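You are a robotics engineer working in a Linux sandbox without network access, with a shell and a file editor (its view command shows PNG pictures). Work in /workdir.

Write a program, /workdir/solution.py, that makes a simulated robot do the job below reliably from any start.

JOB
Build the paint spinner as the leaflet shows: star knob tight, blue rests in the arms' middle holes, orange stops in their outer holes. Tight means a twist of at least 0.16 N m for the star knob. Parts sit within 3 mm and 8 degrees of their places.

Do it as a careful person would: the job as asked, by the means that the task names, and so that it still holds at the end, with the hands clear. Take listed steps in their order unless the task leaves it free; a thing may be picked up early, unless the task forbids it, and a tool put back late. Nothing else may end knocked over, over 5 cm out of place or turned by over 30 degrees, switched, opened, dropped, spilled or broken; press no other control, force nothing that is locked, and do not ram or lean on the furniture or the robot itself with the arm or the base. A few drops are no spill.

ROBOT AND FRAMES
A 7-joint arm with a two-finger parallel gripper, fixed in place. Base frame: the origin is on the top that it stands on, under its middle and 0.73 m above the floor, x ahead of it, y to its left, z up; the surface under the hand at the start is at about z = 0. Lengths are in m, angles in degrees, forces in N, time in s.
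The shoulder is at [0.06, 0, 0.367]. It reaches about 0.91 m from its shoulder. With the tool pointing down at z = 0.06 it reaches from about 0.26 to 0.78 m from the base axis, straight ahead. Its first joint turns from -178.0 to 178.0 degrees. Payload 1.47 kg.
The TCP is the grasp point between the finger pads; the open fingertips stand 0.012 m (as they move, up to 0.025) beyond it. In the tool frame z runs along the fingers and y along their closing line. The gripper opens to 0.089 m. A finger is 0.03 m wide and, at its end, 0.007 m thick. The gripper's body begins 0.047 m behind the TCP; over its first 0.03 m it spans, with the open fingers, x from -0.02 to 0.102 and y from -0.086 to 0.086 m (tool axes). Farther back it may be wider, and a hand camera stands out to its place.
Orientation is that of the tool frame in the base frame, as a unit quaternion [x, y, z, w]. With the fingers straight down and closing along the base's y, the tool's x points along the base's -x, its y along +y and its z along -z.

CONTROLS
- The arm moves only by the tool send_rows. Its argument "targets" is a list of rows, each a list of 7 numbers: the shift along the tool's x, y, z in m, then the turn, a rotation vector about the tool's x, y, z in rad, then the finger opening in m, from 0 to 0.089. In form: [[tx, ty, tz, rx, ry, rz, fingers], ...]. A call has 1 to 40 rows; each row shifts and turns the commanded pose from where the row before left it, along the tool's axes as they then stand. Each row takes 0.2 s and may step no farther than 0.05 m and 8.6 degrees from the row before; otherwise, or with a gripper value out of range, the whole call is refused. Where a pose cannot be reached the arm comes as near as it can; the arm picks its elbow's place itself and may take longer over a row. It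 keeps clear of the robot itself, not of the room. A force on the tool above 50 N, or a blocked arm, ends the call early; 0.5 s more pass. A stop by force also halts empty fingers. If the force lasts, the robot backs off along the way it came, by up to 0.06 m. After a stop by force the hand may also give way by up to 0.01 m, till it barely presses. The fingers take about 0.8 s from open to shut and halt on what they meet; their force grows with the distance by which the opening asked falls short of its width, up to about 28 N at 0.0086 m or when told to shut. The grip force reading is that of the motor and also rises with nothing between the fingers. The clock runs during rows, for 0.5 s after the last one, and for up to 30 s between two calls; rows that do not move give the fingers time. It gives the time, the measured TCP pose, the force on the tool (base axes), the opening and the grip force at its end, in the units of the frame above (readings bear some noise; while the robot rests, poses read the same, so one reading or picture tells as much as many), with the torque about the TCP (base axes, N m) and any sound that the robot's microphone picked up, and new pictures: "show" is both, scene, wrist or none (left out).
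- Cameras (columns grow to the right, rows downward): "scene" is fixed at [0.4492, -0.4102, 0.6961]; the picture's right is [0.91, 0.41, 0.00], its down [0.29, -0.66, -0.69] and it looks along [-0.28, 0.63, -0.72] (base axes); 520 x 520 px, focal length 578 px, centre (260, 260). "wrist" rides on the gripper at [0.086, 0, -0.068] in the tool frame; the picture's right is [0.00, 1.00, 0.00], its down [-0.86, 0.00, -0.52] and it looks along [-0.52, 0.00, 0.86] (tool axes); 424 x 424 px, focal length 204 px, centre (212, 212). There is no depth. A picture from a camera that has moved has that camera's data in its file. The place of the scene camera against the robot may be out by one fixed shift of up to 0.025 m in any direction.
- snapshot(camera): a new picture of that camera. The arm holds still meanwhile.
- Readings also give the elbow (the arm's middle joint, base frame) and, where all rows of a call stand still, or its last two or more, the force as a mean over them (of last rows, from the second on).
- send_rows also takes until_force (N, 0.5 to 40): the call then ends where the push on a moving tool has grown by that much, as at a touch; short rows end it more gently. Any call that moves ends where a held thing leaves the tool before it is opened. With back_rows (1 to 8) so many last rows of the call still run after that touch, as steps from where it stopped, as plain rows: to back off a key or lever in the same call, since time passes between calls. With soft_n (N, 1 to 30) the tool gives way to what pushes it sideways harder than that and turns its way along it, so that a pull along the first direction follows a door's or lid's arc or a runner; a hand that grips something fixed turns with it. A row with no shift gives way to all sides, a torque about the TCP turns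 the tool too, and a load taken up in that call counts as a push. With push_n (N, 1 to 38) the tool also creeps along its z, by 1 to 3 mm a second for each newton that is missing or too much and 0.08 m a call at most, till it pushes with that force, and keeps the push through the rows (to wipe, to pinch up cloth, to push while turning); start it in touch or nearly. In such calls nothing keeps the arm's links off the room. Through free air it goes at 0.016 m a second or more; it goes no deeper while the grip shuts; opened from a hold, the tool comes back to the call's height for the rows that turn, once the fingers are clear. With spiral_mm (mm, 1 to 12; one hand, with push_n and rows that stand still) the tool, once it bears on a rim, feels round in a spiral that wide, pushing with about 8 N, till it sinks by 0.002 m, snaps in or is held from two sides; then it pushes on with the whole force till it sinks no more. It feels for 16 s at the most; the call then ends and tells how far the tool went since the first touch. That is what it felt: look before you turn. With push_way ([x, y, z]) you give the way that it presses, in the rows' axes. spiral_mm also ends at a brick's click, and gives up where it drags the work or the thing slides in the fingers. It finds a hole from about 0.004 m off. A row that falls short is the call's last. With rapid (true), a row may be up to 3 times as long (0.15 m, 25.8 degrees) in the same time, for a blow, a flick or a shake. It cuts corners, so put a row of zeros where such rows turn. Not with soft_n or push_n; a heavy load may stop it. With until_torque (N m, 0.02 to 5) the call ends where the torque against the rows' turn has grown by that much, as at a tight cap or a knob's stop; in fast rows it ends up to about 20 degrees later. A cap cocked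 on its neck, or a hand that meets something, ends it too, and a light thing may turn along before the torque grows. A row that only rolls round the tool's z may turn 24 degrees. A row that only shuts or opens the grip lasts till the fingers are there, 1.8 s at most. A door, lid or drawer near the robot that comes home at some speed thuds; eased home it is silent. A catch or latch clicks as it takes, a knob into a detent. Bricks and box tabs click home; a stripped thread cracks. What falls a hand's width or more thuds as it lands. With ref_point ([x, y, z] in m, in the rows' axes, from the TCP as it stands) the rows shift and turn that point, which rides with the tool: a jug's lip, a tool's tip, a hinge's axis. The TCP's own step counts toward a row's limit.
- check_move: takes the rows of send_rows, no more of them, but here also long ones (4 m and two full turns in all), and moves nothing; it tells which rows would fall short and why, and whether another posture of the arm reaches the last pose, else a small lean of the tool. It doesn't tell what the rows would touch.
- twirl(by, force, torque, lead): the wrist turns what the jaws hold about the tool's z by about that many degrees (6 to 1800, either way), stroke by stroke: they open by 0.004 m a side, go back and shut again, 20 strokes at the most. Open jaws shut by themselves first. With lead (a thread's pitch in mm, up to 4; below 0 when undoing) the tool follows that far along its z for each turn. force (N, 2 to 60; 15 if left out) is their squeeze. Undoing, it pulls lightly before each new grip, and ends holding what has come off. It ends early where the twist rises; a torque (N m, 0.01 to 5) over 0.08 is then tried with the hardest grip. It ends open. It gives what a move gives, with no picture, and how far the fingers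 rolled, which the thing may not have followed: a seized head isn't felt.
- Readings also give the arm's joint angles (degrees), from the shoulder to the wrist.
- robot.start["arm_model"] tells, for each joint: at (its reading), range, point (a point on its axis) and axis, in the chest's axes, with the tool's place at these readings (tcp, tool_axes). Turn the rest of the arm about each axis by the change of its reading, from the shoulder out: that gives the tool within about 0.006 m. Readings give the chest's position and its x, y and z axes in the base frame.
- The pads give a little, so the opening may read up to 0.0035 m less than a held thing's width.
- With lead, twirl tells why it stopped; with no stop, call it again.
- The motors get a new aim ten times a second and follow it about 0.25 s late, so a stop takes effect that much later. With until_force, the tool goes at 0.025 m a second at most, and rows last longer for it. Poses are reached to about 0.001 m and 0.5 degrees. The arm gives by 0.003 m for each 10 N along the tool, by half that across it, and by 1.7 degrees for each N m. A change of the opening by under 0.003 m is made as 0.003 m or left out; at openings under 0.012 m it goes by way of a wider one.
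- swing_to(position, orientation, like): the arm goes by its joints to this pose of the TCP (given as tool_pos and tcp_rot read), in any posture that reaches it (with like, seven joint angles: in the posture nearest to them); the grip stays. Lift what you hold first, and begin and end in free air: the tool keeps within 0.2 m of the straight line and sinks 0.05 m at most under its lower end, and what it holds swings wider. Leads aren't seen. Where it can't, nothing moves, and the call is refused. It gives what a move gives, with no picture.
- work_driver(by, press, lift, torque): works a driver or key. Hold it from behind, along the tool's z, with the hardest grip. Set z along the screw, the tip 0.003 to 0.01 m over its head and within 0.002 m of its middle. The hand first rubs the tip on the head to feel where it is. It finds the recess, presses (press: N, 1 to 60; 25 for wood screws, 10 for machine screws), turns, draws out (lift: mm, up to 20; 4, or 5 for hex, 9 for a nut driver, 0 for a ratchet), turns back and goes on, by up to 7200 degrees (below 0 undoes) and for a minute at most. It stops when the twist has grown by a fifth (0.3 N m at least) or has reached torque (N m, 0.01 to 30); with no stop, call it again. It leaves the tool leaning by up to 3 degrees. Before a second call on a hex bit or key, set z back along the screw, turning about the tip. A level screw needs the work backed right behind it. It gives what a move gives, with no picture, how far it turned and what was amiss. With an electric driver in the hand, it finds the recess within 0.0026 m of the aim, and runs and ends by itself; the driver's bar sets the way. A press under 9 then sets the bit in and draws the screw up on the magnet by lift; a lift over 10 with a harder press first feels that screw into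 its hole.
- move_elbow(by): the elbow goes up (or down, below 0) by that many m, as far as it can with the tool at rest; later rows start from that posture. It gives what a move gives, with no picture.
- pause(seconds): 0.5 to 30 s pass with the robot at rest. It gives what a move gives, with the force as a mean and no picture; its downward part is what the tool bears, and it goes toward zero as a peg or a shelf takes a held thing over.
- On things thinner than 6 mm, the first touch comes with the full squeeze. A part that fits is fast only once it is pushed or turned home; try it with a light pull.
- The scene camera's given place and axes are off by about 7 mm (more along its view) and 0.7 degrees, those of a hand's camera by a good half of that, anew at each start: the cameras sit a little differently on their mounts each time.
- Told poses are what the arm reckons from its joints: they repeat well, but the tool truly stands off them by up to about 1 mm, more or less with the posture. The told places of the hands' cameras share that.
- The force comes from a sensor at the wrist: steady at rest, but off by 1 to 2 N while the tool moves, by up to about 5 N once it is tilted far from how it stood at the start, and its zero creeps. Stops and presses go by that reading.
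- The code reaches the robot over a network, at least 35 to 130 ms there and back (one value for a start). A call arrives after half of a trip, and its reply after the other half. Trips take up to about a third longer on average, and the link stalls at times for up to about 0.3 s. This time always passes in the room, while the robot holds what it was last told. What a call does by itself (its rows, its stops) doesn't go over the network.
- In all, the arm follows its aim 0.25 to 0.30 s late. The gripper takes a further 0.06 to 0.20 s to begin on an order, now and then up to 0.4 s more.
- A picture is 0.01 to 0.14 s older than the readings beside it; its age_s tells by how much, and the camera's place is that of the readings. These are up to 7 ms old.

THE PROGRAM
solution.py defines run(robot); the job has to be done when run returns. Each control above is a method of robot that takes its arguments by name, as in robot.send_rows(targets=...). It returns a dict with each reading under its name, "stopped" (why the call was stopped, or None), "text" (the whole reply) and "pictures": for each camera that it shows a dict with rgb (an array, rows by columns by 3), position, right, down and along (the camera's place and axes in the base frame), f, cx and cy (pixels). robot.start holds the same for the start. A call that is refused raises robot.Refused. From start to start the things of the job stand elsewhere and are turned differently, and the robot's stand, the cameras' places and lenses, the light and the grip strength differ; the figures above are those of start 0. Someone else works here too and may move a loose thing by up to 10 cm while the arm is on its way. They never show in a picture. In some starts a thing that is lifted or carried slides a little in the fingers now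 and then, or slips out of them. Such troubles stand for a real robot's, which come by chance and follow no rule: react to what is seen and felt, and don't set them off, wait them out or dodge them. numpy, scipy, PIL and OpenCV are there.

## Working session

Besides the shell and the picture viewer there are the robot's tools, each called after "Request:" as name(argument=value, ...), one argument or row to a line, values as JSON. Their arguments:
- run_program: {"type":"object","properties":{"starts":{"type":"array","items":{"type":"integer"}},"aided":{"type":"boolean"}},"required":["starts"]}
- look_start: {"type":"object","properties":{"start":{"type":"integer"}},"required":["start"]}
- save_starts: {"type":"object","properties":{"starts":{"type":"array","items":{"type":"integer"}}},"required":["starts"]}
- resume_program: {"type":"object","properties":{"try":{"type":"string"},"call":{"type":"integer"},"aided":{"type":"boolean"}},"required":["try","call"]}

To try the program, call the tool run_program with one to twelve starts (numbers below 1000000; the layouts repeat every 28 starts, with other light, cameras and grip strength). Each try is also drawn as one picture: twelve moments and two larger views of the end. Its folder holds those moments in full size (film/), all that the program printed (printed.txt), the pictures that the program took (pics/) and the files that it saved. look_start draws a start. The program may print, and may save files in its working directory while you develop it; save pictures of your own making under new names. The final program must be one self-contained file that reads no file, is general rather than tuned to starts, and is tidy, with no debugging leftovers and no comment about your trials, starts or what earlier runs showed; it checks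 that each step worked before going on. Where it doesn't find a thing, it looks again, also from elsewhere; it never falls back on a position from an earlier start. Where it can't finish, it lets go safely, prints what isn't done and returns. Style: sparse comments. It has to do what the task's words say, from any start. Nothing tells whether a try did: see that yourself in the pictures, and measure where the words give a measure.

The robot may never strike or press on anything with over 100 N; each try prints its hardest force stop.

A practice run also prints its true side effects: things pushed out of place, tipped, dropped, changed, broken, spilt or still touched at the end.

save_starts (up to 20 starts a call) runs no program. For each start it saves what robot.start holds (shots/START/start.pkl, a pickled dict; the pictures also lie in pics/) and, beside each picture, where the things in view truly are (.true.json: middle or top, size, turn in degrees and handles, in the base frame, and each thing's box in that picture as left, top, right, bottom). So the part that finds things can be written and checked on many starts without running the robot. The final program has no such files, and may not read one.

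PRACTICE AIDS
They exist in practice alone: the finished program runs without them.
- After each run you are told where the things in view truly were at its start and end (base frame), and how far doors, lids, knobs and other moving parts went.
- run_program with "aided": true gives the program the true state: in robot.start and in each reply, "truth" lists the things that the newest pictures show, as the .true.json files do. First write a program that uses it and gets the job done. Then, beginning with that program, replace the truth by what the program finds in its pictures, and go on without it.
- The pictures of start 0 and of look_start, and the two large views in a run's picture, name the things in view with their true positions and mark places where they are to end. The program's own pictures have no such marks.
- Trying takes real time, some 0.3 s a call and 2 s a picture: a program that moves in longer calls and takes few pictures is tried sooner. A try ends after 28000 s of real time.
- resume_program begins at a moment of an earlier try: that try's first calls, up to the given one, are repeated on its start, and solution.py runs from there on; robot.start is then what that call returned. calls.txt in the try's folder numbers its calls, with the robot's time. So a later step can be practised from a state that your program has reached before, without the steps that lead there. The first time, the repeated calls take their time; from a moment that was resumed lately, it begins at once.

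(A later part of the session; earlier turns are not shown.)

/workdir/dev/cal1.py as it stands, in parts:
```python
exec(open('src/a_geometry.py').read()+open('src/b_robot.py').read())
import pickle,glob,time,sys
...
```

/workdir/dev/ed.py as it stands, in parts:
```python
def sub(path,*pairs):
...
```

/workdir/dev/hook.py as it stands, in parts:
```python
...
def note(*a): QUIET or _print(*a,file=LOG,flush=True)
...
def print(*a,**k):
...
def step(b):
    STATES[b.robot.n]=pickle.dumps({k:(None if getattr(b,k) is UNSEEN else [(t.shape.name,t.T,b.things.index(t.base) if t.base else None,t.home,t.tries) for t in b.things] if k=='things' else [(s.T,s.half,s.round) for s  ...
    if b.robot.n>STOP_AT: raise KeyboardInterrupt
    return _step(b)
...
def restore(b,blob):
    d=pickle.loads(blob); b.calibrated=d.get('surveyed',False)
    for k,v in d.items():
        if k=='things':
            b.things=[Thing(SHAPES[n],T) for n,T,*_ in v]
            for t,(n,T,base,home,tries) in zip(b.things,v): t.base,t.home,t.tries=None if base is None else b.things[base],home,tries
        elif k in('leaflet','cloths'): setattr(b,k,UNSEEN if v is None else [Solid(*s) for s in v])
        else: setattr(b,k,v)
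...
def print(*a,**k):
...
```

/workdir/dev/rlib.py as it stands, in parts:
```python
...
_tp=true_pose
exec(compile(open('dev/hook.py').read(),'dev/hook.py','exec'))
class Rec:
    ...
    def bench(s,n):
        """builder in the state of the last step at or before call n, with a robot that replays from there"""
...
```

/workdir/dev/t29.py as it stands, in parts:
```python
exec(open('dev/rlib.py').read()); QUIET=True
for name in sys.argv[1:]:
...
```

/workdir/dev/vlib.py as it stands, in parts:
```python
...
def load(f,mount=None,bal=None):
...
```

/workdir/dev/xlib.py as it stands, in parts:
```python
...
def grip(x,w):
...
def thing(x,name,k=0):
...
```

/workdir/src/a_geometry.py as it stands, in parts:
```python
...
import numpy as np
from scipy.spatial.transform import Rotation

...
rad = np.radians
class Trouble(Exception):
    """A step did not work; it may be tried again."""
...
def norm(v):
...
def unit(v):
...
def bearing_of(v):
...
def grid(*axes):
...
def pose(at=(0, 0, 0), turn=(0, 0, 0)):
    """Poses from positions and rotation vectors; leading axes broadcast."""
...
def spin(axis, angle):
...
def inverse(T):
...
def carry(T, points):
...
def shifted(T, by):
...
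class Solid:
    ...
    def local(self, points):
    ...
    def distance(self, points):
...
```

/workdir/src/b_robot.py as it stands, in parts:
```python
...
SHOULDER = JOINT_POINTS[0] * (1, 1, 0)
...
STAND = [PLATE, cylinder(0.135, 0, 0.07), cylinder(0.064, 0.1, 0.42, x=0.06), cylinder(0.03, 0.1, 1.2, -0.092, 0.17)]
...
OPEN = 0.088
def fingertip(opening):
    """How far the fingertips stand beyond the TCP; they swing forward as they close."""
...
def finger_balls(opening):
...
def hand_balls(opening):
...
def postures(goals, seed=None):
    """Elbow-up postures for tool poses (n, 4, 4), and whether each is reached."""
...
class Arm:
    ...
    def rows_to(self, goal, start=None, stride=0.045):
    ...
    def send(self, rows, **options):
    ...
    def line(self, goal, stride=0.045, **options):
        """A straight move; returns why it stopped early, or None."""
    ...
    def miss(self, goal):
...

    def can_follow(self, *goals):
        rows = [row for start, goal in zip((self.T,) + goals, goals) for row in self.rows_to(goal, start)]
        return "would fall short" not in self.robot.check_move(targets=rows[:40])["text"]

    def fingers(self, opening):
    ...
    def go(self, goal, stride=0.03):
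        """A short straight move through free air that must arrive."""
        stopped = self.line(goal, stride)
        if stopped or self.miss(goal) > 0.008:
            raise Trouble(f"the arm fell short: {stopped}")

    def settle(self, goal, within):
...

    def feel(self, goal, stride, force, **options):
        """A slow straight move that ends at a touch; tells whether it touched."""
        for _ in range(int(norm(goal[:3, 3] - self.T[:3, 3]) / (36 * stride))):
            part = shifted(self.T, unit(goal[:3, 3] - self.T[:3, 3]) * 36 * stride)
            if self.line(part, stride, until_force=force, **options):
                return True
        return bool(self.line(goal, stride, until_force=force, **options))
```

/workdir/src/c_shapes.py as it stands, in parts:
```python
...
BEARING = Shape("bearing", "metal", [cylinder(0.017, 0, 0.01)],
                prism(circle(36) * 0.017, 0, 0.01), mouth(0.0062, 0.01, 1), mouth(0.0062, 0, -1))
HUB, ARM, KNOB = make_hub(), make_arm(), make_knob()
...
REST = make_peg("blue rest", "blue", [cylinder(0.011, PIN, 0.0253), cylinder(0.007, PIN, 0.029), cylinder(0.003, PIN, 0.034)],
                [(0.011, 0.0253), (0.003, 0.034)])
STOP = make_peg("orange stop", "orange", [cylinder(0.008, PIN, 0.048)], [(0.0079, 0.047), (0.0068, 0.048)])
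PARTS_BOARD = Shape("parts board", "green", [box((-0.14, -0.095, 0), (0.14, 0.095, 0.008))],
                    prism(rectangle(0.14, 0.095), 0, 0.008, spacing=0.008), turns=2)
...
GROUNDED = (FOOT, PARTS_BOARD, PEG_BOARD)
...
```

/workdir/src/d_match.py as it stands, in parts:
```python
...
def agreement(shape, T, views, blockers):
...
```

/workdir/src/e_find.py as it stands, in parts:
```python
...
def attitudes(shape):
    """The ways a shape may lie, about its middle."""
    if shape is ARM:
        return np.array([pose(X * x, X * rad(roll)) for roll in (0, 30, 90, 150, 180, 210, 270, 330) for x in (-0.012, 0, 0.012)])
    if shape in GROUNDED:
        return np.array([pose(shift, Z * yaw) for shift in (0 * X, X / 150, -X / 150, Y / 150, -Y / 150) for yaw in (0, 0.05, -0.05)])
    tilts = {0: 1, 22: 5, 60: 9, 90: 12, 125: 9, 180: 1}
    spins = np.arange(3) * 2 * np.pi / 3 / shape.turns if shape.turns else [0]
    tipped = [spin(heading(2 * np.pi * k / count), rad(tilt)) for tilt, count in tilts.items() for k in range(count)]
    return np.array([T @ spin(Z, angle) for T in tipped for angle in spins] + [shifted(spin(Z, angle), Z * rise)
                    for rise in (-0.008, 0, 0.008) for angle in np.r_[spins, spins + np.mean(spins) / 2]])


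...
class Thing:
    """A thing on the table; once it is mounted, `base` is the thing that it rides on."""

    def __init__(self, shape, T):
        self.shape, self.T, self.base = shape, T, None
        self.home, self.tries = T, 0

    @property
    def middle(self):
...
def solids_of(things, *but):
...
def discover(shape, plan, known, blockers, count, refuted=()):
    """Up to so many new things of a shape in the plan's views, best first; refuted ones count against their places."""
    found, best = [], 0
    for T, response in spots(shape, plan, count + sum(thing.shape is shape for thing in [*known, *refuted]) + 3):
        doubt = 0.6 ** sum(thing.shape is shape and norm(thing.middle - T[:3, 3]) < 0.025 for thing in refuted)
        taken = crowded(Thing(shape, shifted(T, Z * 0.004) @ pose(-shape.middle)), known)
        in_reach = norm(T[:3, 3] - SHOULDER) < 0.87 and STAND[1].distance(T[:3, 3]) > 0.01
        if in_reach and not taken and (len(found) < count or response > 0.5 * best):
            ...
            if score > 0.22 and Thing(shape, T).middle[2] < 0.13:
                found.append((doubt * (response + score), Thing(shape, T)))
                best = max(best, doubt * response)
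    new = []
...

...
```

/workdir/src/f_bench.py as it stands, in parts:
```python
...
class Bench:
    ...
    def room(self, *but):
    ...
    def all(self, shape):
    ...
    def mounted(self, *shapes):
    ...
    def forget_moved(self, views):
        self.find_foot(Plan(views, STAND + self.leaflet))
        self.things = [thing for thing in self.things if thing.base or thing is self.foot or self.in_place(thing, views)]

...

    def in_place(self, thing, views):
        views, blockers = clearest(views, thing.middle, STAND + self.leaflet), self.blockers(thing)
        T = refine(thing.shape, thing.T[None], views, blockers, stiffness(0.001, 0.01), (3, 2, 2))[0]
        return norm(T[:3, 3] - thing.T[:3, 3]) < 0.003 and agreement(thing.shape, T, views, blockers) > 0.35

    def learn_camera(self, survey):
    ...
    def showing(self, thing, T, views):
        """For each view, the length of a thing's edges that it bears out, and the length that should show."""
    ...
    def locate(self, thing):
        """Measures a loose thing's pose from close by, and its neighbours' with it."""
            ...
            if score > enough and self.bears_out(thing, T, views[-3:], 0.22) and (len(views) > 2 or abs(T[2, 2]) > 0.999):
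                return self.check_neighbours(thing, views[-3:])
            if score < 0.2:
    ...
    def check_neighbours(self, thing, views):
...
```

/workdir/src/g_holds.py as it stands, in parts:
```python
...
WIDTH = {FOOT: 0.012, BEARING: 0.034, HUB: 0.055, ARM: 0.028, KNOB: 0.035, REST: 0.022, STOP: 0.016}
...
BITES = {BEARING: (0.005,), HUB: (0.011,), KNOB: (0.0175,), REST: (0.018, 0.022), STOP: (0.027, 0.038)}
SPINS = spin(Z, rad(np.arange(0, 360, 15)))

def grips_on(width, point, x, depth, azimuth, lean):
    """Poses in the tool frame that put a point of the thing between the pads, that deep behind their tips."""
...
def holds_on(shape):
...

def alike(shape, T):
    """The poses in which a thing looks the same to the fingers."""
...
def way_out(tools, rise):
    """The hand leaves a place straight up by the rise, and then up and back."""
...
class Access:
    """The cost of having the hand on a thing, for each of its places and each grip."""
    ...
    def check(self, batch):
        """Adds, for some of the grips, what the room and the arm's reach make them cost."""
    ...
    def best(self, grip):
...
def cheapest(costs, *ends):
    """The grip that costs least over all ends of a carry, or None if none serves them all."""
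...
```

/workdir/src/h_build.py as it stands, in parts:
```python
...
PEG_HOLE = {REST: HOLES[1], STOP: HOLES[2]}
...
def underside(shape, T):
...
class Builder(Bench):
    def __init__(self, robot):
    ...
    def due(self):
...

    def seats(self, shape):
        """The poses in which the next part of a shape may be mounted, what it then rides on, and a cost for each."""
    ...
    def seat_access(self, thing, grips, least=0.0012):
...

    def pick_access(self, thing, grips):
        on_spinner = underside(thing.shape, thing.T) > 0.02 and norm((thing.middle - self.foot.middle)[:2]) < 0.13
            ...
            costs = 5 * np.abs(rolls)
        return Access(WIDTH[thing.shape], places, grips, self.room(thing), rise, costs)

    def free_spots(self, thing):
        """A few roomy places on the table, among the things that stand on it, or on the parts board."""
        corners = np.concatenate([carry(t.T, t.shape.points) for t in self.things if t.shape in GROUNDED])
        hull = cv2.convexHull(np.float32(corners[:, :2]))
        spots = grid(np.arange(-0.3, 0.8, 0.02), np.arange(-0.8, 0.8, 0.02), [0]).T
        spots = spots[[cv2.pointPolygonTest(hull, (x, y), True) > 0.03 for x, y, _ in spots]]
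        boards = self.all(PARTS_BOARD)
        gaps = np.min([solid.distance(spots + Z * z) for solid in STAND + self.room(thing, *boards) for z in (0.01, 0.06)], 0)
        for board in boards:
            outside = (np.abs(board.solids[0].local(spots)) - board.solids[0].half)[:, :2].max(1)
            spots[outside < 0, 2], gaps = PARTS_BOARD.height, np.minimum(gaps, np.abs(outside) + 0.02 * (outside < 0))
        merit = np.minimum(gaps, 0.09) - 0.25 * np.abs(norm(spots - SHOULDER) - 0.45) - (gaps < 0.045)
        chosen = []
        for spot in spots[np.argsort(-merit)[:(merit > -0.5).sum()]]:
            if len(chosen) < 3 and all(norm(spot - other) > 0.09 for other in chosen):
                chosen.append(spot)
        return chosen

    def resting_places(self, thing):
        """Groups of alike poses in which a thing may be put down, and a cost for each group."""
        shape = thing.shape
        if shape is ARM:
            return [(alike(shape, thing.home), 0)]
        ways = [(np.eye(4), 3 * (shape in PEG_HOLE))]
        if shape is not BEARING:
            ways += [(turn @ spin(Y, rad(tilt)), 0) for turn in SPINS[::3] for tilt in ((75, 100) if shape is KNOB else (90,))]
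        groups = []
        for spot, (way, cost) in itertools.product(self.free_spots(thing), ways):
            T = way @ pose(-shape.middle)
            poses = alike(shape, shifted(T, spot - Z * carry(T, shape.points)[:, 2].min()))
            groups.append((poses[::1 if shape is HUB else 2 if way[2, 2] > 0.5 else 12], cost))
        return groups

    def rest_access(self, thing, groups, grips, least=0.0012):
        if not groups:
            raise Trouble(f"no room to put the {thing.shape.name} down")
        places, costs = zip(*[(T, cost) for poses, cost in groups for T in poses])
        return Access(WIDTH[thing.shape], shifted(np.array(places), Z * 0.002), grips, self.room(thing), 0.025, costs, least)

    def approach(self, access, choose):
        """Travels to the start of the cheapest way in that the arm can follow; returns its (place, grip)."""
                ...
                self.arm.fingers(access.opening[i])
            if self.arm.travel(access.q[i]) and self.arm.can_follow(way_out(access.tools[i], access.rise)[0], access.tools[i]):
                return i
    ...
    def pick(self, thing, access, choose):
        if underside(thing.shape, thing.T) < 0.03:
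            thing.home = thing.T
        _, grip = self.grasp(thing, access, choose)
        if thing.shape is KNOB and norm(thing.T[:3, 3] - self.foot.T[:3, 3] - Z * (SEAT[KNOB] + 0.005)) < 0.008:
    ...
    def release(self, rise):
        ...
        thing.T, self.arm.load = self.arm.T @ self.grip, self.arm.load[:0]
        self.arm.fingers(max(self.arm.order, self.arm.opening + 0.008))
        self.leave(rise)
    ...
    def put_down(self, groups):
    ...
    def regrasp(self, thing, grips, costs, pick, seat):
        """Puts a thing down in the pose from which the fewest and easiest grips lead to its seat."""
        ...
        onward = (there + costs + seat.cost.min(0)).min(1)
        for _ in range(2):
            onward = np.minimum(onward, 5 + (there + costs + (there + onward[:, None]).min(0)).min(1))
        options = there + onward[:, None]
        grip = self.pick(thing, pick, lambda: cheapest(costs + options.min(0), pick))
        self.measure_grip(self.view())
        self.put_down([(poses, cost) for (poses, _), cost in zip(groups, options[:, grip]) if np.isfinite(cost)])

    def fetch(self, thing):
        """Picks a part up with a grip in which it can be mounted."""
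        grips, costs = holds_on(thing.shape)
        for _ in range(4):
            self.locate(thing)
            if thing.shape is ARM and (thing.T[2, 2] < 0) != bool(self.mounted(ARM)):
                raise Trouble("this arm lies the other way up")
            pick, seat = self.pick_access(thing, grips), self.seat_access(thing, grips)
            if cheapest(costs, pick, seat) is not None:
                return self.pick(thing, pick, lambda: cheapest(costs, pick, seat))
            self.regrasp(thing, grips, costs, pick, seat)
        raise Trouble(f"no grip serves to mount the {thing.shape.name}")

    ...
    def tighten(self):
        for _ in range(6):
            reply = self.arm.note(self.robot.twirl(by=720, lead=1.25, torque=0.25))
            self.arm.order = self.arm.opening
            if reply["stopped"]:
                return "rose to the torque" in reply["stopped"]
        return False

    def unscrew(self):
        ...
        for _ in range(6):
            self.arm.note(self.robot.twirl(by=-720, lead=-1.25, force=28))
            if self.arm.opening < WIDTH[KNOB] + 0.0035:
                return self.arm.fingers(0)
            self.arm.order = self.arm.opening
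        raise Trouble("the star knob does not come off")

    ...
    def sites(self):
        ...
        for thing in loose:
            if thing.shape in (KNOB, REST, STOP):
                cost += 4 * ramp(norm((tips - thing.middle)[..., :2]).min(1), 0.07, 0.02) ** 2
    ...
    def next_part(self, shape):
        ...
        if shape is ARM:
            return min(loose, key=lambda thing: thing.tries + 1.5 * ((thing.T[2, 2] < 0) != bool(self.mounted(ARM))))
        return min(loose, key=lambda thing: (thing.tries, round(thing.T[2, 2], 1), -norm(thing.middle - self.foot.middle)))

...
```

View /workdir/pics/m.png

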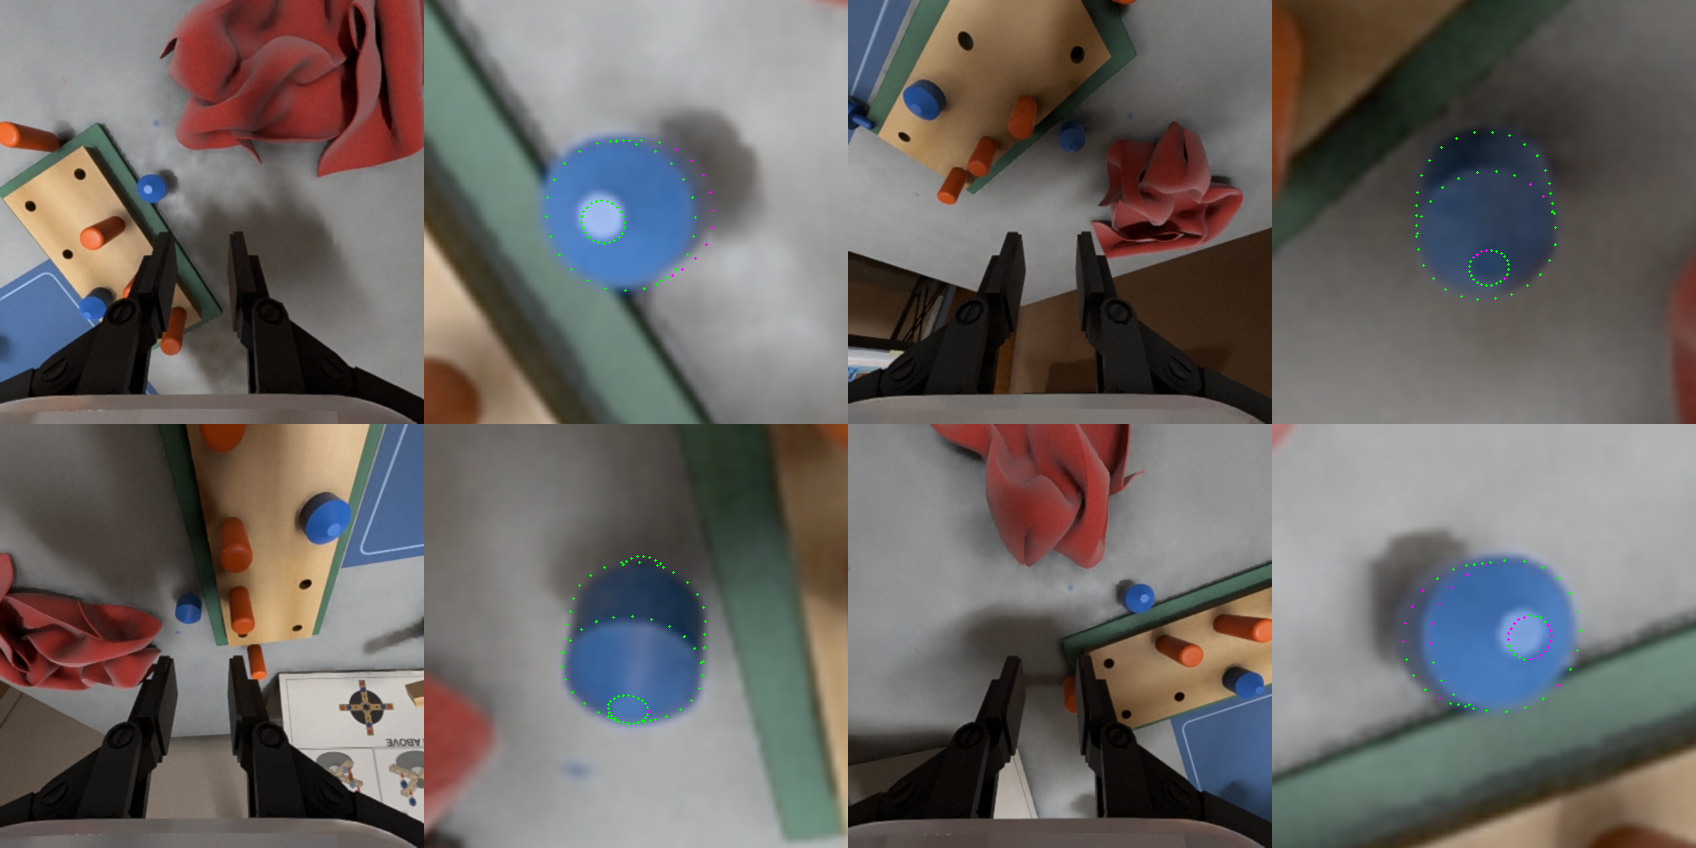

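```bash
cd /workdir; cp -r src src_023; cat dev/ed.py; python3 - <<'E'
exec(open('dev/ed.py').read())
sub('src/a_geometry.py','from scipy.spatial.transform','from scipy.spatial import ConvexHull\nfrom scipy.spatial.transform')
sub('src/b_robot.py','''        stopped = self.line(goal, stride)
        if stopped or self.miss(goal) > 0.008:
            raise Trouble(f"the arm fell short: {stopped}")
''','''        for _ in range(2):
            stopped = self.line(goal, stride)
            if stopped:
                raise Trouble(f"the arm stopped on its way: {stopped}")
            if self.miss(goal) < 0.008:
                return
        raise Trouble("the arm fell short")
''',
'''    def can_follow(self, *goals):
        rows = [row for start, goal in zip((self.T,) + goals, goals) for row in self.rows_to(goal, start)]
        return "would fall short" not in self.robot.check_move(targets=rows[:40])["text"]
''','''    def rows_through(self, goals):
        return [row for start, goal in zip([self.T, *goals], goals) for row in self.rows_to(goal, start)][:40]

    def can_follow(self, goals):
        return "would fall short" not in self.robot.check_move(targets=self.rows_through(goals))["text"]
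''',
'''    def feel(self, goal''','''    def twirl(self, by, **options):
        """Starts with the last joint off its middle, so that the strokes keep away from its ends."""
        self.line(self.T @ spin(Z, np.sign(by) * rad(45) - self.q[6]))
        reply = self.note(self.robot.twirl(by=by, lead=np.sign(by) * 1.25, **options))
        self.order = min(self.opening, OPEN)
        return reply["stopped"] or ""

    def feel(self, goal''')
sub('src/e_find.py','''    def __init__(self, shape, T):
        self.shape, self.T, self.base = shape, T, None
        self.home, self.tries = T, 0
''','''    def __init__(self, shape, T, sure=True):
        self.shape, self.T, self.sure = shape, T, sure
        self.home, self.base, self.tries = T, None, 0
''','found.append((doubt * (response + score), Thing(shape, T)))','found.append((doubt * (response + score), Thing(shape, T, score > 0.35)))',
'''        return np.array([pose(X * x, X * rad(roll)) for roll in (0, 30, 90, 150, 180, 210, 270, 330) for x in (-0.012, 0, 0.012)])
''','''        level = [pose(X * x, X * rad(roll)) for roll in (0, 30, 90, 150, 180, 210, 270, 330) for x in (-0.012, 0, 0.012)]
        propped = [pose(Z * abs(pitch) / 20) @ spin(Y, pitch) @ spin(X, rad(roll))
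                   for pitch in (-0.25, -0.1, 0.1, 0.25) for roll in (0, 90, 180, 270)]
        return np.array(level + propped)
''')
sub('src/f_bench.py','''thing is self.foot or self.in_place(thing, views)]''','''thing is self.foot or not self.gone(thing, views)]''',
'''    def in_place(self, thing, views):
''','''    def gone(self, thing, views):
''','''        return norm(T[:3, 3] - thing.T[:3, 3]) < 0.003 and agreement(thing.shape, T, views, blockers) > 0.35
''','''        if thing.sure and self.showing(thing, thing.T, views)[1].sum() < 40:
            return False
        return norm(T[:3, 3] - thing.T[:3, 3]) > 0.003 or agreement(thing.shape, T, views, blockers) < 0.35
''','''                return self.check_neighbours(thing, views[-3:])''','''                thing.sure = True
                return self.check_neighbours(thing, views[-3:])''')
sub('src/g_holds.py','''def alike(shape, T):''','''def end_holds():
    """Grips on an arm's end with the fingers leaning toward its middle."""
    x, depth, azimuth, side, lean = grid((0, 0.005, 0.01), (0.003, 0.006), (0, np.pi), (0, np.pi), rad([35, 45, 55, 65]))
    way = np.cos(azimuth) * np.cos(side)
    point = np.outer(np.cos(side), Z * 0.002) + X * END_GRIP + ARM.middle
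    grips = grips_on(WIDTH[ARM], point, x * way, depth, azimuth, side - lean * way)
    return grips, 60 * x + 100 * (0.006 - depth)


def edge_holds():
    """Grips across the thickness of an arm that stands on its side."""
    along, azimuth, side, lean = grid((0.035, 0.06, 0.09), (0, np.pi), (0, np.pi), rad([0, -12, 12]))
    grips = grips_on(ARM.height, np.outer(along, X), 0 * along, -0.003, azimuth, side + lean)
    return grips @ spin(X, np.pi / 2) @ pose(-ARM.middle), 60 * along + 3 * np.abs(lean)


def laying_down(tool, pivot, way, floor):
    """Tool poses that swing an arm, held by its raised end, down about the end on which it stands."""
    height = pivot[2] - floor
    radius = max(height, END_GRIP + ARM_REACH - 0.003)
    angles = np.linspace(np.arccos(height / radius), np.arccos(0.012 / radius), 12)
    places = pivot + radius * (np.outer(np.sin(angles) - np.sin(angles[0]), way) + np.outer(np.cos(angles) - np.cos(angles[0]), Z))
    upright = unit(np.cross(tool[:3, 2], -Z)) * np.arccos(-tool[2, 2])
    return (pose(places, np.outer(np.linspace(0, 1, len(places)), upright)) @ shifted(tool, -pivot))[1:]


def alike(shape, T):''','''SPINS = spin(Z''','''ARM_REACH, END_GRIP = 0.125, 0.1
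SPINS = spin(Z''')
sub('src/h_build.py','''    def pick_access(self, thing, grips):''','''    def pick_access(self, thing, grips, width=None):''',
'''        return Access(WIDTH[thing.shape], places, grips, self.room(thing), rise, costs)

''','''        return Access(width or WIDTH[thing.shape], places, grips, self.room(thing), rise, costs)

''')
s=open('src/h_build.py').read()
a=s.index('    def free_spots'); b=s.index('    def rest_access')
s=s[:a]+'''    def free_spots(self, thing):
        """A few roomy, level places among the things that stand on the table, or on the parts board."""
        yaws, along, count = (np.arange(0, 180, 10), np.linspace(-0.11, 0.11, 7), 8) if thing.shape is ARM else ([0], [0], 3)
        hull = ConvexHull(np.concatenate([carry(t.T, t.shape.points)[:, :2] for t in self.things if t.shape in GROUNDED]))
        x, y, yaw = grid(np.arange(-0.3, 0.8, 0.02), np.arange(-0.8, 0.8, 0.02), rad(yaws))
        spots = pose(np.c_[x, y, 0 * x], np.outer(yaw, Z))
        for side in hull.equations:
            spots = spots[spots[:, :2, 3] @ side[:2] + np.abs(spots[:, :2, 0] @ side[:2]) * along[-1] + side[2] < -0.02]
        lines, boards = carry(spots, np.outer(along, X)), self.all(PARTS_BOARD)
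        gaps = np.min([solid.distance(lines + Z * z).min(1) for solid in STAND + self.room(thing, *boards) for z in (0.01, 0.06)], 0)
        for board in solids_of(boards):
            beyond = (np.abs(board.local(lines)) - board.half)[..., :2].max(-1)
            on_it = beyond.max(1) < 0
            spots[on_it, 2, 3] = PARTS_BOARD.height
            gaps = np.minimum(gaps, np.where(on_it, 0.025 - beyond.max(1), beyond.min(1)))
        merit = np.minimum(gaps, 0.09) - 0.25 * np.abs(norm(spots[:, :3, 3] - SHOULDER) - 0.45) - (gaps < 0.04)
        chosen = []
        while len(chosen) < count and merit.max(initial=-1) > -0.5:
            chosen.append(spots[merit.argmax()])
            merit[norm(lines - lines[merit.argmax()]).max(1) < 0.08] = -1
        return chosen

    def resting_places(self, thing):
        """Groups of alike poses in which a thing may be put down, and a cost for each group."""
        shape = thing.shape
        ways = [(np.eye(4), 3 * (shape in PEG_HOLE))]
        if shape is ARM:  # held across its thickness, it is let go leaning and falls flat
            ways = [(spin(X, rad(side + lean)), 4 * (bool(side) != self.notch_down())) for side in (0, 180) for lean in (0, 55, -55)]
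        elif shape is not BEARING:
            ways += [(turn @ spin(Y, rad(tilt)), 0) for turn in SPINS[::3] for tilt in ((75, 100) if shape is KNOB else (90,))]
        groups = []
        for spot, (way, cost) in itertools.product(self.free_spots(thing), ways):
            T = way @ pose(-shape.middle)
            poses = alike(shape, spot @ shifted(T, -Z * carry(T, shape.points)[:, 2].min()))
            groups.append((poses[::1 if shape in (HUB, ARM) else 2 if way[2, 2] > 0.5 else 12], cost))
        return groups

'''+s[b:]
open('src/h_build.py','w').write(s)
sub('src/h_build.py','''        return Access(WIDTH[thing.shape], shifted(np.array(places), Z * 0.002), grips, self.room(thing), 0.025, costs, least)
''','''        width = self.arm.opening if self.held else WIDTH[thing.shape]
        return Access(width, shifted(np.array(places), Z * 0.002), grips, self.room(thing), 0.025, costs, least)
''',
'''self.arm.can_follow(way_out(access.tools[i], access.rise)[0], access.tools[i]):''','''self.arm.can_follow([way_out(access.tools[i], access.rise)[0], access.tools[i]]):''',
'''        if underside(thing.shape, thing.T) < 0.03:
            thing.home = thing.T
        _, grip''','''        _, grip''',
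'''max(self.arm.order, self.arm.opening + 0.008))''','''max(self.arm.order, self.arm.opening + 0.008, WIDTH[thing.shape] + 0.008))''',
'''    def seats(self, shape):''','''    def notch_down(self):
        return bool(self.mounted(ARM))

    def seats(self, shape):''',
'''    def fetch(self, thing):
        """Picks a part up with a grip in which it can be mounted."""
        grips, costs = holds_on(thing.shape)
        for _ in range(4):
            self.locate(thing)
            if thing.shape is ARM and (thing.T[2, 2] < 0) != bool(self.mounted(ARM)):
                raise Trouble("this arm lies the other way up")
            pick, seat = self.pick_access(thing, grips), self.seat_access(thing, grips)
            if cheapest(costs, pick, seat) is not None:
                return self.pick(thing, pick, lambda: cheapest(costs, pick, seat))
            self.regrasp(thing, grips, costs, pick, seat)
''','''    def lay_flat(self, thing, grips, costs, width=None):
        pick = self.pick_access(thing, grips, width)
        self.pick(thing, pick, lambda: cheapest(costs, pick))
        self.put_down(self.resting_places(thing))

    def turn_over(self, thing):
        """Stands an arm on one end and lays it down on its other face; it pivots between the pads."""
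        grips, costs = end_holds()
        spots = np.array([T for spot in self.free_spots(thing) for T in spot @ SPINS[::12]]).reshape(-1, 4, 4)
        places = spots @ pose((-0.105, 0, 0.003), -Y * rad(70)) @ pose(X * ARM_REACH) \\
            @ spin(X, np.pi * self.notch_down()) @ pose(-ARM.middle)

        def way_down(tool, i):
            return laying_down(tool, carry(tool @ self.grip, ARM.middle + [X * END_GRIP])[0], spots[i, :3, 0], spots[i, 2, 3])

        def choose():
            while cheapest(0, stand) is not None:
                i = stand.best(0)
                q, reached = postures(way_down(stand.tools[i], i[0]), stand.q[i])
                if reached.all() and np.all(self.arm.gaps(q, load=self.arm.load[:0])[:-1] > 0.004):
                    return 0
                stand.cost[i] = np.inf

        pick, stand = self.pick_access(thing, grips), Access(WIDTH[ARM], places, grips, self.room(thing), 0.03)
        if not len(spots) or cheapest(costs, pick, stand) is None:
            return self.lay_flat(thing, *holds_on(ARM))
        self.pick(thing, pick, lambda: cheapest(costs, pick, stand))
        stand = Access(WIDTH[ARM], places, self.grip[None], self.room(thing), 0.03)
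        i = self.approach(stand, choose)
        if i is None or not self.arm.feel(shifted(stand.tools[i], -Z * 0.015), 0.002, 2):
            raise Trouble("no way to stand the arm on its end")
        self.arm.send(self.arm.rows_through(way_down(self.arm.T, i[0])), until_force=15)
        pivot = carry(self.arm.T @ self.grip, ARM.middle + [X * END_GRIP])[0]
        laid = spots[i[0]] @ spin(X, np.pi * self.notch_down()) @ pose(-ARM.middle - X * END_GRIP)
        self.grip = inverse(self.arm.T) @ shifted(laid, pivot - spots[i[0], :3, 3] - Z * 0.005)
        self.release(0.025)

    def fetch(self, thing):
        """Picks a part up with a grip in which it can be mounted."""
        grips, costs = holds_on(thing.shape)
        for _ in range(5):
            self.locate(thing)
            if thing.shape is ARM and abs(thing.T[2, 1]) > 0.7:
                self.lay_flat(thing, *edge_holds(), ARM.height)
                continue
            if thing.shape is ARM and (thing.T[2, 2] < 0) != self.notch_down():
                self.turn_over(thing)
                continue
            pick, seat = self.pick_access(thing, grips), self.seat_access(thing, grips)
            if cheapest(costs, pick, seat) is None:
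                self.regrasp(thing, grips, costs, pick, seat)
                continue
            self.pick(thing, pick, lambda: cheapest(costs, pick, seat))
            if thing.shape is not ARM or self.arm.opening < WIDTH[ARM] + 0.001:
                return
            self.put_down(self.resting_places(thing))  # it is caught by its edges
''',
'''            reply = self.arm.note(self.robot.twirl(by=720, lead=1.25, torque=0.25))
            self.arm.order = self.arm.opening
            if reply["stopped"]:
                return "rose to the torque" in reply["stopped"]
        return False
''','''            stopped = self.arm.twirl(720, torque=0.25)
            if stopped and "no room" not in stopped:
                return "rose to the torque" in stopped
        return False
''','''            self.arm.note(self.robot.twirl(by=-720, lead=-1.25, force=28))
            if self.arm.opening < WIDTH[KNOB] + 0.0035:
                return self.arm.fingers(0)
            self.arm.order = self.arm.opening
''','''            if "come off" in self.arm.twirl(-720, force=28):
                return self.arm.fingers(0)
''','''            if thing.shape in (KNOB, REST, STOP):''','''            if thing.sure and thing.shape in (KNOB, REST, STOP):''',
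'''thing.tries + 1.5 * ((thing.T[2, 2] < 0) != bool(self.mounted(ARM))))''','''thing.tries + 3.5 * ((thing.T[2, 2] < 0) != self.notch_down()))''',
'''(thing.tries, round(thing.T[2, 2], 1), -norm''','''(thing.tries, not thing.sure, round(thing.T[2, 2], 1), -norm''')
sub('dev/hook.py',"t.home,t.tries) for t in b.things]","t.home,t.tries,t.sure) for t in b.things]",
"for t,(n,T,base,home,tries) in zip(b.things,v): t.base,t.home,t.tries=None if base is None else b.things[base],home,tries",
"for t,(n,T,base,home,tries,*sure) in zip(b.things,v): t.base,t.home,t.tries,t.sure=None if base is None else b.things[base],home,tries,(sure or [True])[0]")
E
cat > dev/t30.py <<'E'
exec(open('dev/rlib.py').read())
g,c=end_holds()
for G in g[[0,3,4,8,12,40]]:
    T=inverse(G); print(np.round(T[:3,2],2),np.round(T[:3,0],2),'corners z',np.round(carry(T,np.array([[.0155,0,fingertip(.028)],[-.0155,0,fingertip(.028)]]))*1000))
g,c=edge_holds()
for G in g[[0,3,6]]:
    T=inverse(G); print(np.round(T[:3,2],2),np.round(T[:3,1],2),np.round(carry(T,np.array([[0,0,fingertip(.014)]]))*1000))
import glob
for name in ['023_start%d'%s for s in (3,4,7,9,16,19,20,22)]+['021_start%d'%s for s in (1,2,13,14,23)]:
    r=Rec(name)
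    for k in sorted(r.states):
        b=r.bench(k)
        if b.calibrated and b.due() is ARM:
            th=b.next_part(ARM); t=time.time(); sp=b.free_spots(th); t1=time.time()-t
            b.notch_down=lambda th=th:th.T[2,2]>0
            grips,costs=end_holds()
            spots=np.array([T for spot in sp for T in spot@SPINS[::12]]).reshape(-1,4,4)
            places = spots @ pose((-0.105, 0, 0.003), -Y * rad(70)) @ pose(X * ARM_REACH) @ spin(X, np.pi * b.notch_down()) @ pose(-ARM.middle)
            pick, stand = b.pick_access(th, grips), Access(WIDTH[ARM], places, grips, b.room(th), 0.03)
            gi=cheapest(costs,pick,stand) if len(sp) else None
            ok=[]
            if gi is not None:
                for i in np.flatnonzero(np.isfinite(stand.cost[:,gi])):
                    tool=stand.tools[i,gi]; path=laying_down(tool,carry(tool@grips[gi],ARM.middle+[X*END_GRIP])[0],spots[i,:3,0],spots[i,2,3])
                    q,re=postures(path,stand.q[i,gi]); b.held=th; ok.append(bool(re.all() and np.all(b.arm.gaps(q,0.028)[:-1]>0.004))); b.held=None
            print(name,k,len(sp),[int(s[2,3]*1000) for s in sp],f'{t1:.2f}',gi,gi is not None and round(np.degrees(np.arccos(-pick.tools[pick.best(gi)][2,2]))),sum(ok),len(ok),f'{time.time()-t:.1f}')
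            if k>200 and name.endswith('9'): break
E
export OMP_NUM_THREADS=1 OPENBLAS_NUM_THREADS=1; python3 dev/t30.py
```

```text
def sub(path,*pairs):
    s=open(path).read()
    for a,b in zip(pairs[::2],pairs[1::2]):
        assert s.count(a)==1,(s.count(a),a[:80])
        s=s.replace(a,b)
    open(path,'w').write(s)Traceback (most recent call last):
  File "/workdir/dev/t30.py", line 4, in <module>
    T=inverse(G); print(np.round(T[:3,2],2),np.round(T[:3,0],2),'corners z',np.round(carry(T,np.array([[.0155,0,fingertip(.028)],[-.0155,0,fingertip(.028)]]))*1000))
                  ~~~~~^^^^^^^^^^^^^^^^^^^^^^^^^^^^^^^^^^^^^^^^^^^^^^^^^^^^^^^^^^^^^^^^^^^^^^^^^^^^^^^^^^^^^^^^^^^^^^^^^^^^^^^^^^^^^^^^^^^^^^^^^^^^^^^^^^^^^^^^^^^^^^
  File "dev/hook.py", line 100, in print
    if a and a[0] in _seen: return note('>>>',*a)
             ^^^^^^^^^^^^^
TypeError: unhashable type: 'numpy.ndarray'
```

```bash
cd /workdir; echo 'print=_print' >> dev/rlib.py; export OMP_NUM_THREADS=1 OPENBLAS_NUM_THREADS=1; python3 dev/t30.py
```

```text
[-0.6 -0.  -0.8] [ 0.8 -0.  -0.6] corners z [[111.  -0.  -2.]
 [ 86.   0.  15.]]
[-0.9 -0.  -0.4] [ 0.4 -0.  -0.9] corners z [[104.  -0.  -6.]
 [ 91.   0.  22.]]
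[-0.6  0.   0.8] [-0.8 -0.  -0.6] corners z [[ 86.  -0.  -1.]
 [111.   0.  16.]]
[-0.6  0.  -0.8] [-0.8  0.   0.6] corners z [[ 86.   0.  15.]
 [111.   0.  -2.]]
[-0.6 -0.   0.8] [ 0.8 -0.   0.6] corners z [[111.  -0.  16.]
 [ 86.   0.  -1.]]
[-0.6  0.  -0.8] [-0.8  0.   0.6] corners z [[ 81.   0.  18.]
 [107.   0.   1.]]Traceback (most recent call last):
  File "/workdir/dev/t30.py", line 5, in <module>
    g,c=edge_holds()
        ~~~~~~~~~~^^
  File "src/g_holds.py", line 49, in edge_holds
    grips = grips_on(ARM.height, np.outer(along, X), 0 * along, -0.003, azimuth, side + lean)
  File "src/g_holds.py", line 12, in grips_on
    return pose(np.c_[x, 0 * x, fingertip(width) - depth]) @ inverse(pointing_down(point, azimuth, lean))
                ~~~~~^^^^^^^^^^^^^^^^^^^^^^^^^^^^^^^^^^^^
    res = self.concatenate(tuple(objs), axis=axis)
ValueError: all the input array dimensions except for the concatenation axis must match exactly, but along dimension 0, the array at index 0 has size 36 and the array at index 2 has size 1
```

```bash
cd /workdir; python3 - <<'E'
exec(open('dev/ed.py').read())
sub('src/g_holds.py','''    along, azimuth, side, lean = grid((0.035, 0.06, 0.09), (0, np.pi), (0, np.pi), rad([0, -12, 12]))
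    grips = grips_on(ARM.height, np.outer(along, X), 0 * along, -0.003, azimuth, side + lean)''','''    along, depth, azimuth, side, lean = grid((0.035, 0.06, 0.09), [-0.003], (0, np.pi), (0, np.pi), rad([0, -12, 12]))
    grips = grips_on(ARM.height, np.outer(along, X), 0 * along, depth, azimuth, side + lean)''')
E
export OMP_NUM_THREADS=1 OPENBLAS_NUM_THREADS=1; python3 dev/t30.py | tail -n +13
```

```text
[ 0. -1. -0.] [ 0. -0.  1.] [[35.  3.  7.]]
[0. 1. 0.] [ 0. -0.  1.] [[35. -3.  7.]]
[ 0. -1. -0.] [ 0.  0. -1.] [[35.  3.  7.]]
023_start3 104 0 [] 0.13 None False 0 0 0.1
023_start3 138 3 [8, 8, 8] 0.12 None False 0 0 0.1
023_start4 134 0 [] 0.12 None False 0 0 0.1
023_start4 168 2 [8, 8] 0.12 92 35 1 1 0.2
023_start7 105 0 [] 0.11 None False 0 0 0.1
023_start7 142 4 [8, 8, 8, 8] 0.12 68 35 5 6 0.2
023_start9 140 0 [] 0.13 None False 0 0 0.1
023_start9 158 0 [] 0.13 None False 0 0 0.1
023_start9 187 2 [8, 8] 0.13 84 35 1 1 0.2
023_start9 191 2 [8, 8] 0.13 84 35 1 1 0.2
023_start9 195 0 [] 0.12 None False 0 0 0.1
023_start9 201 2 [8, 8] 0.13 84 35 1 1 0.2
023_start16 104 0 [] 0.13 None False 0 0 0.1
023_start16 143 0 [] 0.17 None False 0 0 0.2
023_start19 130 0 [] 0.11 None False 0 0 0.1
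023_start19 164 2 [8, 8] 0.11 92 35 1 1 0.2
023_start20 123 2 [0, 8] 0.15 64 35 2 2 0.2
023_start20 156 5 [0, 8, 8, 8, 8] 0.13 68 36 6 6 0.3
023_start22 137 0 [] 0.12 None False 0 0 0.1
023_start22 174 2 [8, 8] 0.11 None False 0 0 0.1
021_start1 138 0 [] 0.12 None False 0 0 0.1
021_start1 176 2 [8, 8] 0.37 70 55 1 2 0.5
021_start2 146 0 [] 0.12 None False 0 0 0.1
021_start2 181 4 [8, 8, 8, 8] 0.12 None False 0 0 0.2
021_start13 125 0 [] 0.13 None False 0 0 0.1
021_start13 164 2 [8, 8] 0.12 68 36 2 2 0.2
021_start13 179 2 [8, 8] 0.11 None False 0 0 0.2Traceback (most recent call last):
  File "/workdir/dev/t30.py", line 14, in <module>
    th=b.next_part(ARM); t=time.time(); sp=b.free_spots(th); t1=time.time()-t
  File "src/h_build.py", line 486, in next_part
    raise Moved(f"a {shape.name} is missing")
Moved: a arm is missing
```

```bash
cd /workdir; python3 - <<'E'
exec(open('dev/ed.py').read())
sub('src/h_build.py','''        yaws, along, count = (np.arange(0, 180, 10), np.linspace(-0.11, 0.11, 7), 8) if thing.shape is ARM else ([0], [0], 3)
        hull = ConvexHull(np.concatenate([carry(t.T, t.shape.points)[:, :2] for t in self.things if t.shape in GROUNDED]))
        x, y, yaw = grid(np.arange(-0.3, 0.8, 0.02), np.arange(-0.8, 0.8, 0.02), rad(yaws))
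        spots = pose(np.c_[x, y, 0 * x], np.outer(yaw, Z))
        for side in hull.equations:
            spots = spots[spots[:, :2, 3] @ side[:2] + np.abs(spots[:, :2, 0] @ side[:2]) * along[-1] + side[2] < -0.02]
        lines, boards = carry(spots, np.outer(along, X)), self.all(PARTS_BOARD)
''','''        long, boards = thing.shape is ARM, self.all(PARTS_BOARD)
        along, steps = np.linspace(-0.105, 0.105, 8) if long else [0], np.arange(-40, 41) * 0.016
        x, y, yaw = grid(steps, steps, rad(np.arange(0, 180, 15) if long else [0]))
        centre = (boards or [self.foot])[0].T
        spots = pose(centre[:3, 3] * (1, 1, 0), Z * bearing_of(centre[:3, 0])) @ pose(np.c_[x, y, 0 * x], np.outer(yaw, Z))
        ground = [carry(t.T, t.shape.points) for t in self.things if t.shape in GROUNDED]
        ground += [[solid.T[:3, 3]] for solid in STAND[1:2] + self.leaflet[:1]]
        for side in ConvexHull(np.concatenate(ground)[:, :2]).equations:
            spots = spots[spots[:, :2, 3] @ side[:2] + np.abs(spots[:, :2, 0] @ side[:2]) * along[-1] + side[2] < -0.025]
        lines = carry(spots, np.outer(along, X))
''','''- (gaps < 0.04)
        chosen = []
        while len(chosen) < count and merit.max(initial=-1) > -0.5:
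            chosen.append(spots[merit.argmax()])
            merit[norm(lines - lines[merit.argmax()]).max(1) < 0.08] = -1
''','''- (gaps < 0.033)
        chosen = []
        while len(chosen) < (12 if long else 3) and merit.max(initial=-1) > -0.5:
            chosen.append(spots[merit.argmax()])
            merit[norm(lines - lines[merit.argmax()]).max(1) < (0.035 if long else 0.09)] = -1
''')
sub('dev/t30.py',"if b.calibrated and b.due() is ARM:","if b.calibrated and b.due() is ARM and len(b.all(ARM))==2:")
E
export OMP_NUM_THREADS=1 OPENBLAS_NUM_THREADS=1; python3 dev/t30.py | tail -n +16
```

```text
023_start3 104 12 [0, 0, 0, 0, 0, 0, 0, 0, 0, 0, 0, 0] 0.38 None False 0 0 0.4
023_start3 138 12 [0, 0, 0, 0, 8, 8, 0, 8, 8, 0, 8, 8] 0.38 None False 0 0 0.4
023_start4 134 8 [8, 0, 0, 0, 0, 0, 0, 0] 0.40 74 55 6 10 0.6
023_start4 168 12 [8, 8, 8, 8, 8, 8, 8, 8, 8, 8, 8, 8] 0.38 92 35 7 7 0.6
023_start7 105 12 [0, 8, 0, 0, 0, 0, 0, 0, 0, 0, 0, 0] 0.40 90 55 18 23 0.6
023_start7 142 12 [8, 8, 8, 8, 0, 8, 0, 8, 8, 8, 8, 0] 0.40 68 35 15 18 0.6
023_start9 140 1 [8] 0.34 91 66 1 1 0.5
023_start9 158 1 [8] 0.36 75 66 1 1 0.5
023_start9 187 10 [8, 8, 8, 8, 8, 8, 8, 8, 8, 8] 0.37 84 35 5 6 0.5
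023_start9 191 10 [8, 8, 8, 8, 8, 8, 8, 8, 8, 8] 0.39 84 35 5 6 0.5
023_start9 195 1 [8] 0.39 22 57 1 1 0.5
023_start9 201 10 [8, 8, 8, 8, 8, 8, 8, 8, 8, 8] 0.40 84 35 5 6 0.5
023_start16 104 8 [0, 0, 0, 0, 0, 0, 0, 0] 0.41 None False 0 0 0.4
023_start16 143 4 [8, 8, 8, 8] 0.44 None False 0 0 0.5
023_start19 130 2 [8, 8] 0.37 None False 0 0 0.4
023_start19 164 12 [8, 8, 8, 8, 8, 8, 8, 8, 8, 8, 8, 8] 0.38 86 55 8 12 0.5
023_start20 123 12 [0, 0, 0, 0, 0, 0, 0, 0, 0, 0, 0, 0] 0.37 65 45 10 11 0.6
023_start20 156 12 [0, 0, 0, 0, 0, 0, 0, 0, 0, 0, 0, 0] 0.38 92 35 3 3 0.5
023_start22 137 3 [8, 0, 0] 0.38 None False 0 0 0.4
023_start22 174 12 [8, 8, 8, 8, 8, 8, 8, 8, 8, 8, 0, 0] 0.39 None False 0 0 0.4
021_start1 138 3 [0, 0, 0] 0.40 None False 0 0 0.5
021_start1 176 12 [8, 8, 8, 8, 8, 8, 8, 8, 8, 0, 0, 0] 0.53 70 55 7 12 0.8
021_start2 146 6 [8, 8, 0, 0, 0, 0] 0.36 75 65 1 6 0.5
021_start2 181 12 [8, 8, 8, 8, 8, 8, 8, 8, 8, 8, 8, 8] 0.40 None False 0 0 0.5
021_start13 125 12 [0, 0, 0, 0, 0, 0, 0, 0, 0, 0, 0, 0] 0.39 16 35 9 10 0.5
021_start13 164 12 [0, 0, 0, 0, 8, 0, 8, 0, 0, 0, 8, 8] 0.41 92 35 5 5 0.6
021_start13 179 12 [0, 0, 0, 0, 8, 0, 8, 0, 0, 0, 8, 8] 0.40 92 35 5 5 0.6
021_start14 137 0 [] 0.42 None False 0 0 0.4
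021_start14 179 6 [8, 8, 8, 8, 8, 8] 0.40 70 55 3 7 0.6
021_start23 129 6 [8, 0, 0, 0, 0, 0] 0.63 91 66 6 7 0.8
021_start23 167 12 [8, 8, 8, 8, 8, 8, 8, 8, 0, 0, 0, 0] 0.42 76 35 4 4 0.6
```

```bash
cd /workdir; cat > dev/t31.py <<'E'
exec(open('dev/rlib.py').read())
for name,k in (('023_start3',138),('023_start22',174),('023_start16',143),('021_start2',181),('023_start19',130)):
    r=Rec(name); b=r.bench(k); th=b.next_part(ARM); b.notch_down=lambda th=th:th.T[2,2]>0
    grips,costs=end_holds()
    pick=b.pick_access(th,grips); pick.check(np.arange(len(grips)))
    spots=np.array([T for spot in b.free_spots(th) for T in spot@SPINS[::12]]).reshape(-1,4,4)
    places = spots @ pose((-0.105, 0, 0.003), -Y * rad(70)) @ pose(X * ARM_REACH) @ spin(X, np.pi * b.notch_down()) @ pose(-ARM.middle)
    stand=Access(WIDTH[ARM], places, grips, b.room(th), 0.03); stand.check(np.arange(len(grips)))
    print(name,th.middle*1000,np.degrees(bearing_of(th.T[:3,0])),'pick',np.flatnonzero(np.isfinite(pick.cost.min(0))),'stand',np.isfinite(stand.cost.min(0)).sum())
    for g in (68,92,70):
      for p in (0,1):
        T=pick.tools[p,g]
        if T[2,2]>0: g2=g+(4 if g%8<4 else -4); T=pick.tools[p,g2]
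        print('   ',g,p,'fingers %.1f hand %.1f'%(1000*pick.gaps(T[None],finger_balls(0.035))[0],1000*pick.gaps(T[None],hand_balls(0.042))[0]),postures(T[None])[1],np.degrees(postures(T[None])[0][0]).round())
E
export OMP_NUM_THREADS=1 OPENBLAS_NUM_THREADS=1; python3 dev/t31.py
```

```text
023_start3 [ 311.8 -157.7   15.7] 175.77820102395003 pick [] stand 96
    68 0 fingers 5.3 hand -7.7 [False] [-66.  16.  -1. 170. 123.  38. 173.]
    68 1 fingers 5.1 hand -9.4 [False] [-19.  42.  -2. 110.  -8.  63. 169.]
    92 0 fingers 2.8 hand -9.4 [ True] [-66.  17.  -1. 170. 124.  38.  -7.]
    92 1 fingers 2.7 hand -52.0 [ True] [-19.  42.  -2. 110.  -8.  62. -11.]
    70 0 fingers 4.6 hand -32.1 [ True] [-105.   32.    5.  166.   97.   52.  159.]
    70 1 fingers 4.4 hand -45.2 [False] [-16.  60.  -2.  83.  -9.  91. 170.]
023_start22 [ 36.6 361.3  15.2] 42.19562118513337 pick [] stand 96
    68 0 fingers 5.0 hand -1.3 [ True] [  71.   45.    4.  104.   17.   63. -160.]
    68 1 fingers 5.3 hand -13.6 [False] [128.  22.  -4. 152. -89.  33. 169.]
    92 0 fingers 2.5 hand -46.6 [ True] [ 71.  45.   4. 104.  17.  62.  20.]
    92 1 fingers 2.8 hand -18.3 [ True] [128.  23.  -5. 151. -89.  33. -11.]
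    70 0 fingers 4.2 hand -46.1 [ True] [  67.   63.    4.   78.   19.   90. -160.]
    70 1 fingers 4.6 hand -36.1 [False] [150.  33.  -8. 146. -78.  51. 178.]
023_start16 [ 74.3 320.6  15. ] 86.83499359204245 pick [] stand 96
    68 0 fingers 4.9 hand -0.8 [False] [ 87.  47.   0.  99.   1.  69. 179.]
    68 1 fingers 4.0 hand -27.7 [False] [ 87.  72.  -0. 175.  -1. -90.   0.]
    92 0 fingers 2.4 hand -39.8 [ True] [ 87.  47.   0. 100.   1.  68.  -1.]
    92 1 fingers 3.0 hand -41.6 [False] [  87.   72.    0.  175.   -1.  -90. -180.]
    70 0 fingers 4.1 hand -36.5 [False] [ 87.  69.   0.  65.   0. 101. 179.]
    70 1 fingers 4.8 hand -41.7 [False] [ 44. 111. -16. 180. -49. -90. -61.]
021_start2 [ 56.7 378.8  15.2] 35.17265412147474 pick [] stand 96
    68 0 fingers 4.8 hand 3.4 [ True] [  67.   46.    4.  102.   18.   63. -157.]
    68 1 fingers 4.7 hand 17.3 [ True] [126.  25.  -6. 147. -81.  33. 163.]
    92 0 fingers 2.3 hand -41.9 [ True] [ 67.  46.   4. 102.  18.  62.  23.]
    92 1 fingers 2.3 hand 8.6 [ True] [126.  25.  -6. 147. -82.  33. -16.]
    70 0 fingers 4.1 hand -41.3 [ True] [  62.   64.    5.   76.   20.   90. -158.]
    70 1 fingers 4.0 hand -10.1 [False] [145.  35.  -9. 141. -73.  51. 173.]
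023_start19 [  7.  401.4  16.1] 48.71962906638538 pick [] stand 96
    68 0 fingers 4.6 hand -21.8 [ True] [77. 51.  4. 91. 16. 69. 21.]
    68 1 fingers 5.2 hand -7.1 [ True] [127.  24.  -4. 147. -94.  32. -14.]
    92 0 fingers 2.6 hand -23.3 [ True] [  77.   52.    4.   92.   16.   68. -159.]
    92 1 fingers 2.7 hand 7.6 [ True] [127.  25.  -4. 147. -94.  32. 166.]
    70 0 fingers 3.2 hand -15.9 [ True] [ 73.  73.   5.  57.  19. 100.  22.]
    70 1 fingers 4.5 hand -24.8 [ True] [148.  34.  -8. 144. -86.  51.  -3.]
```

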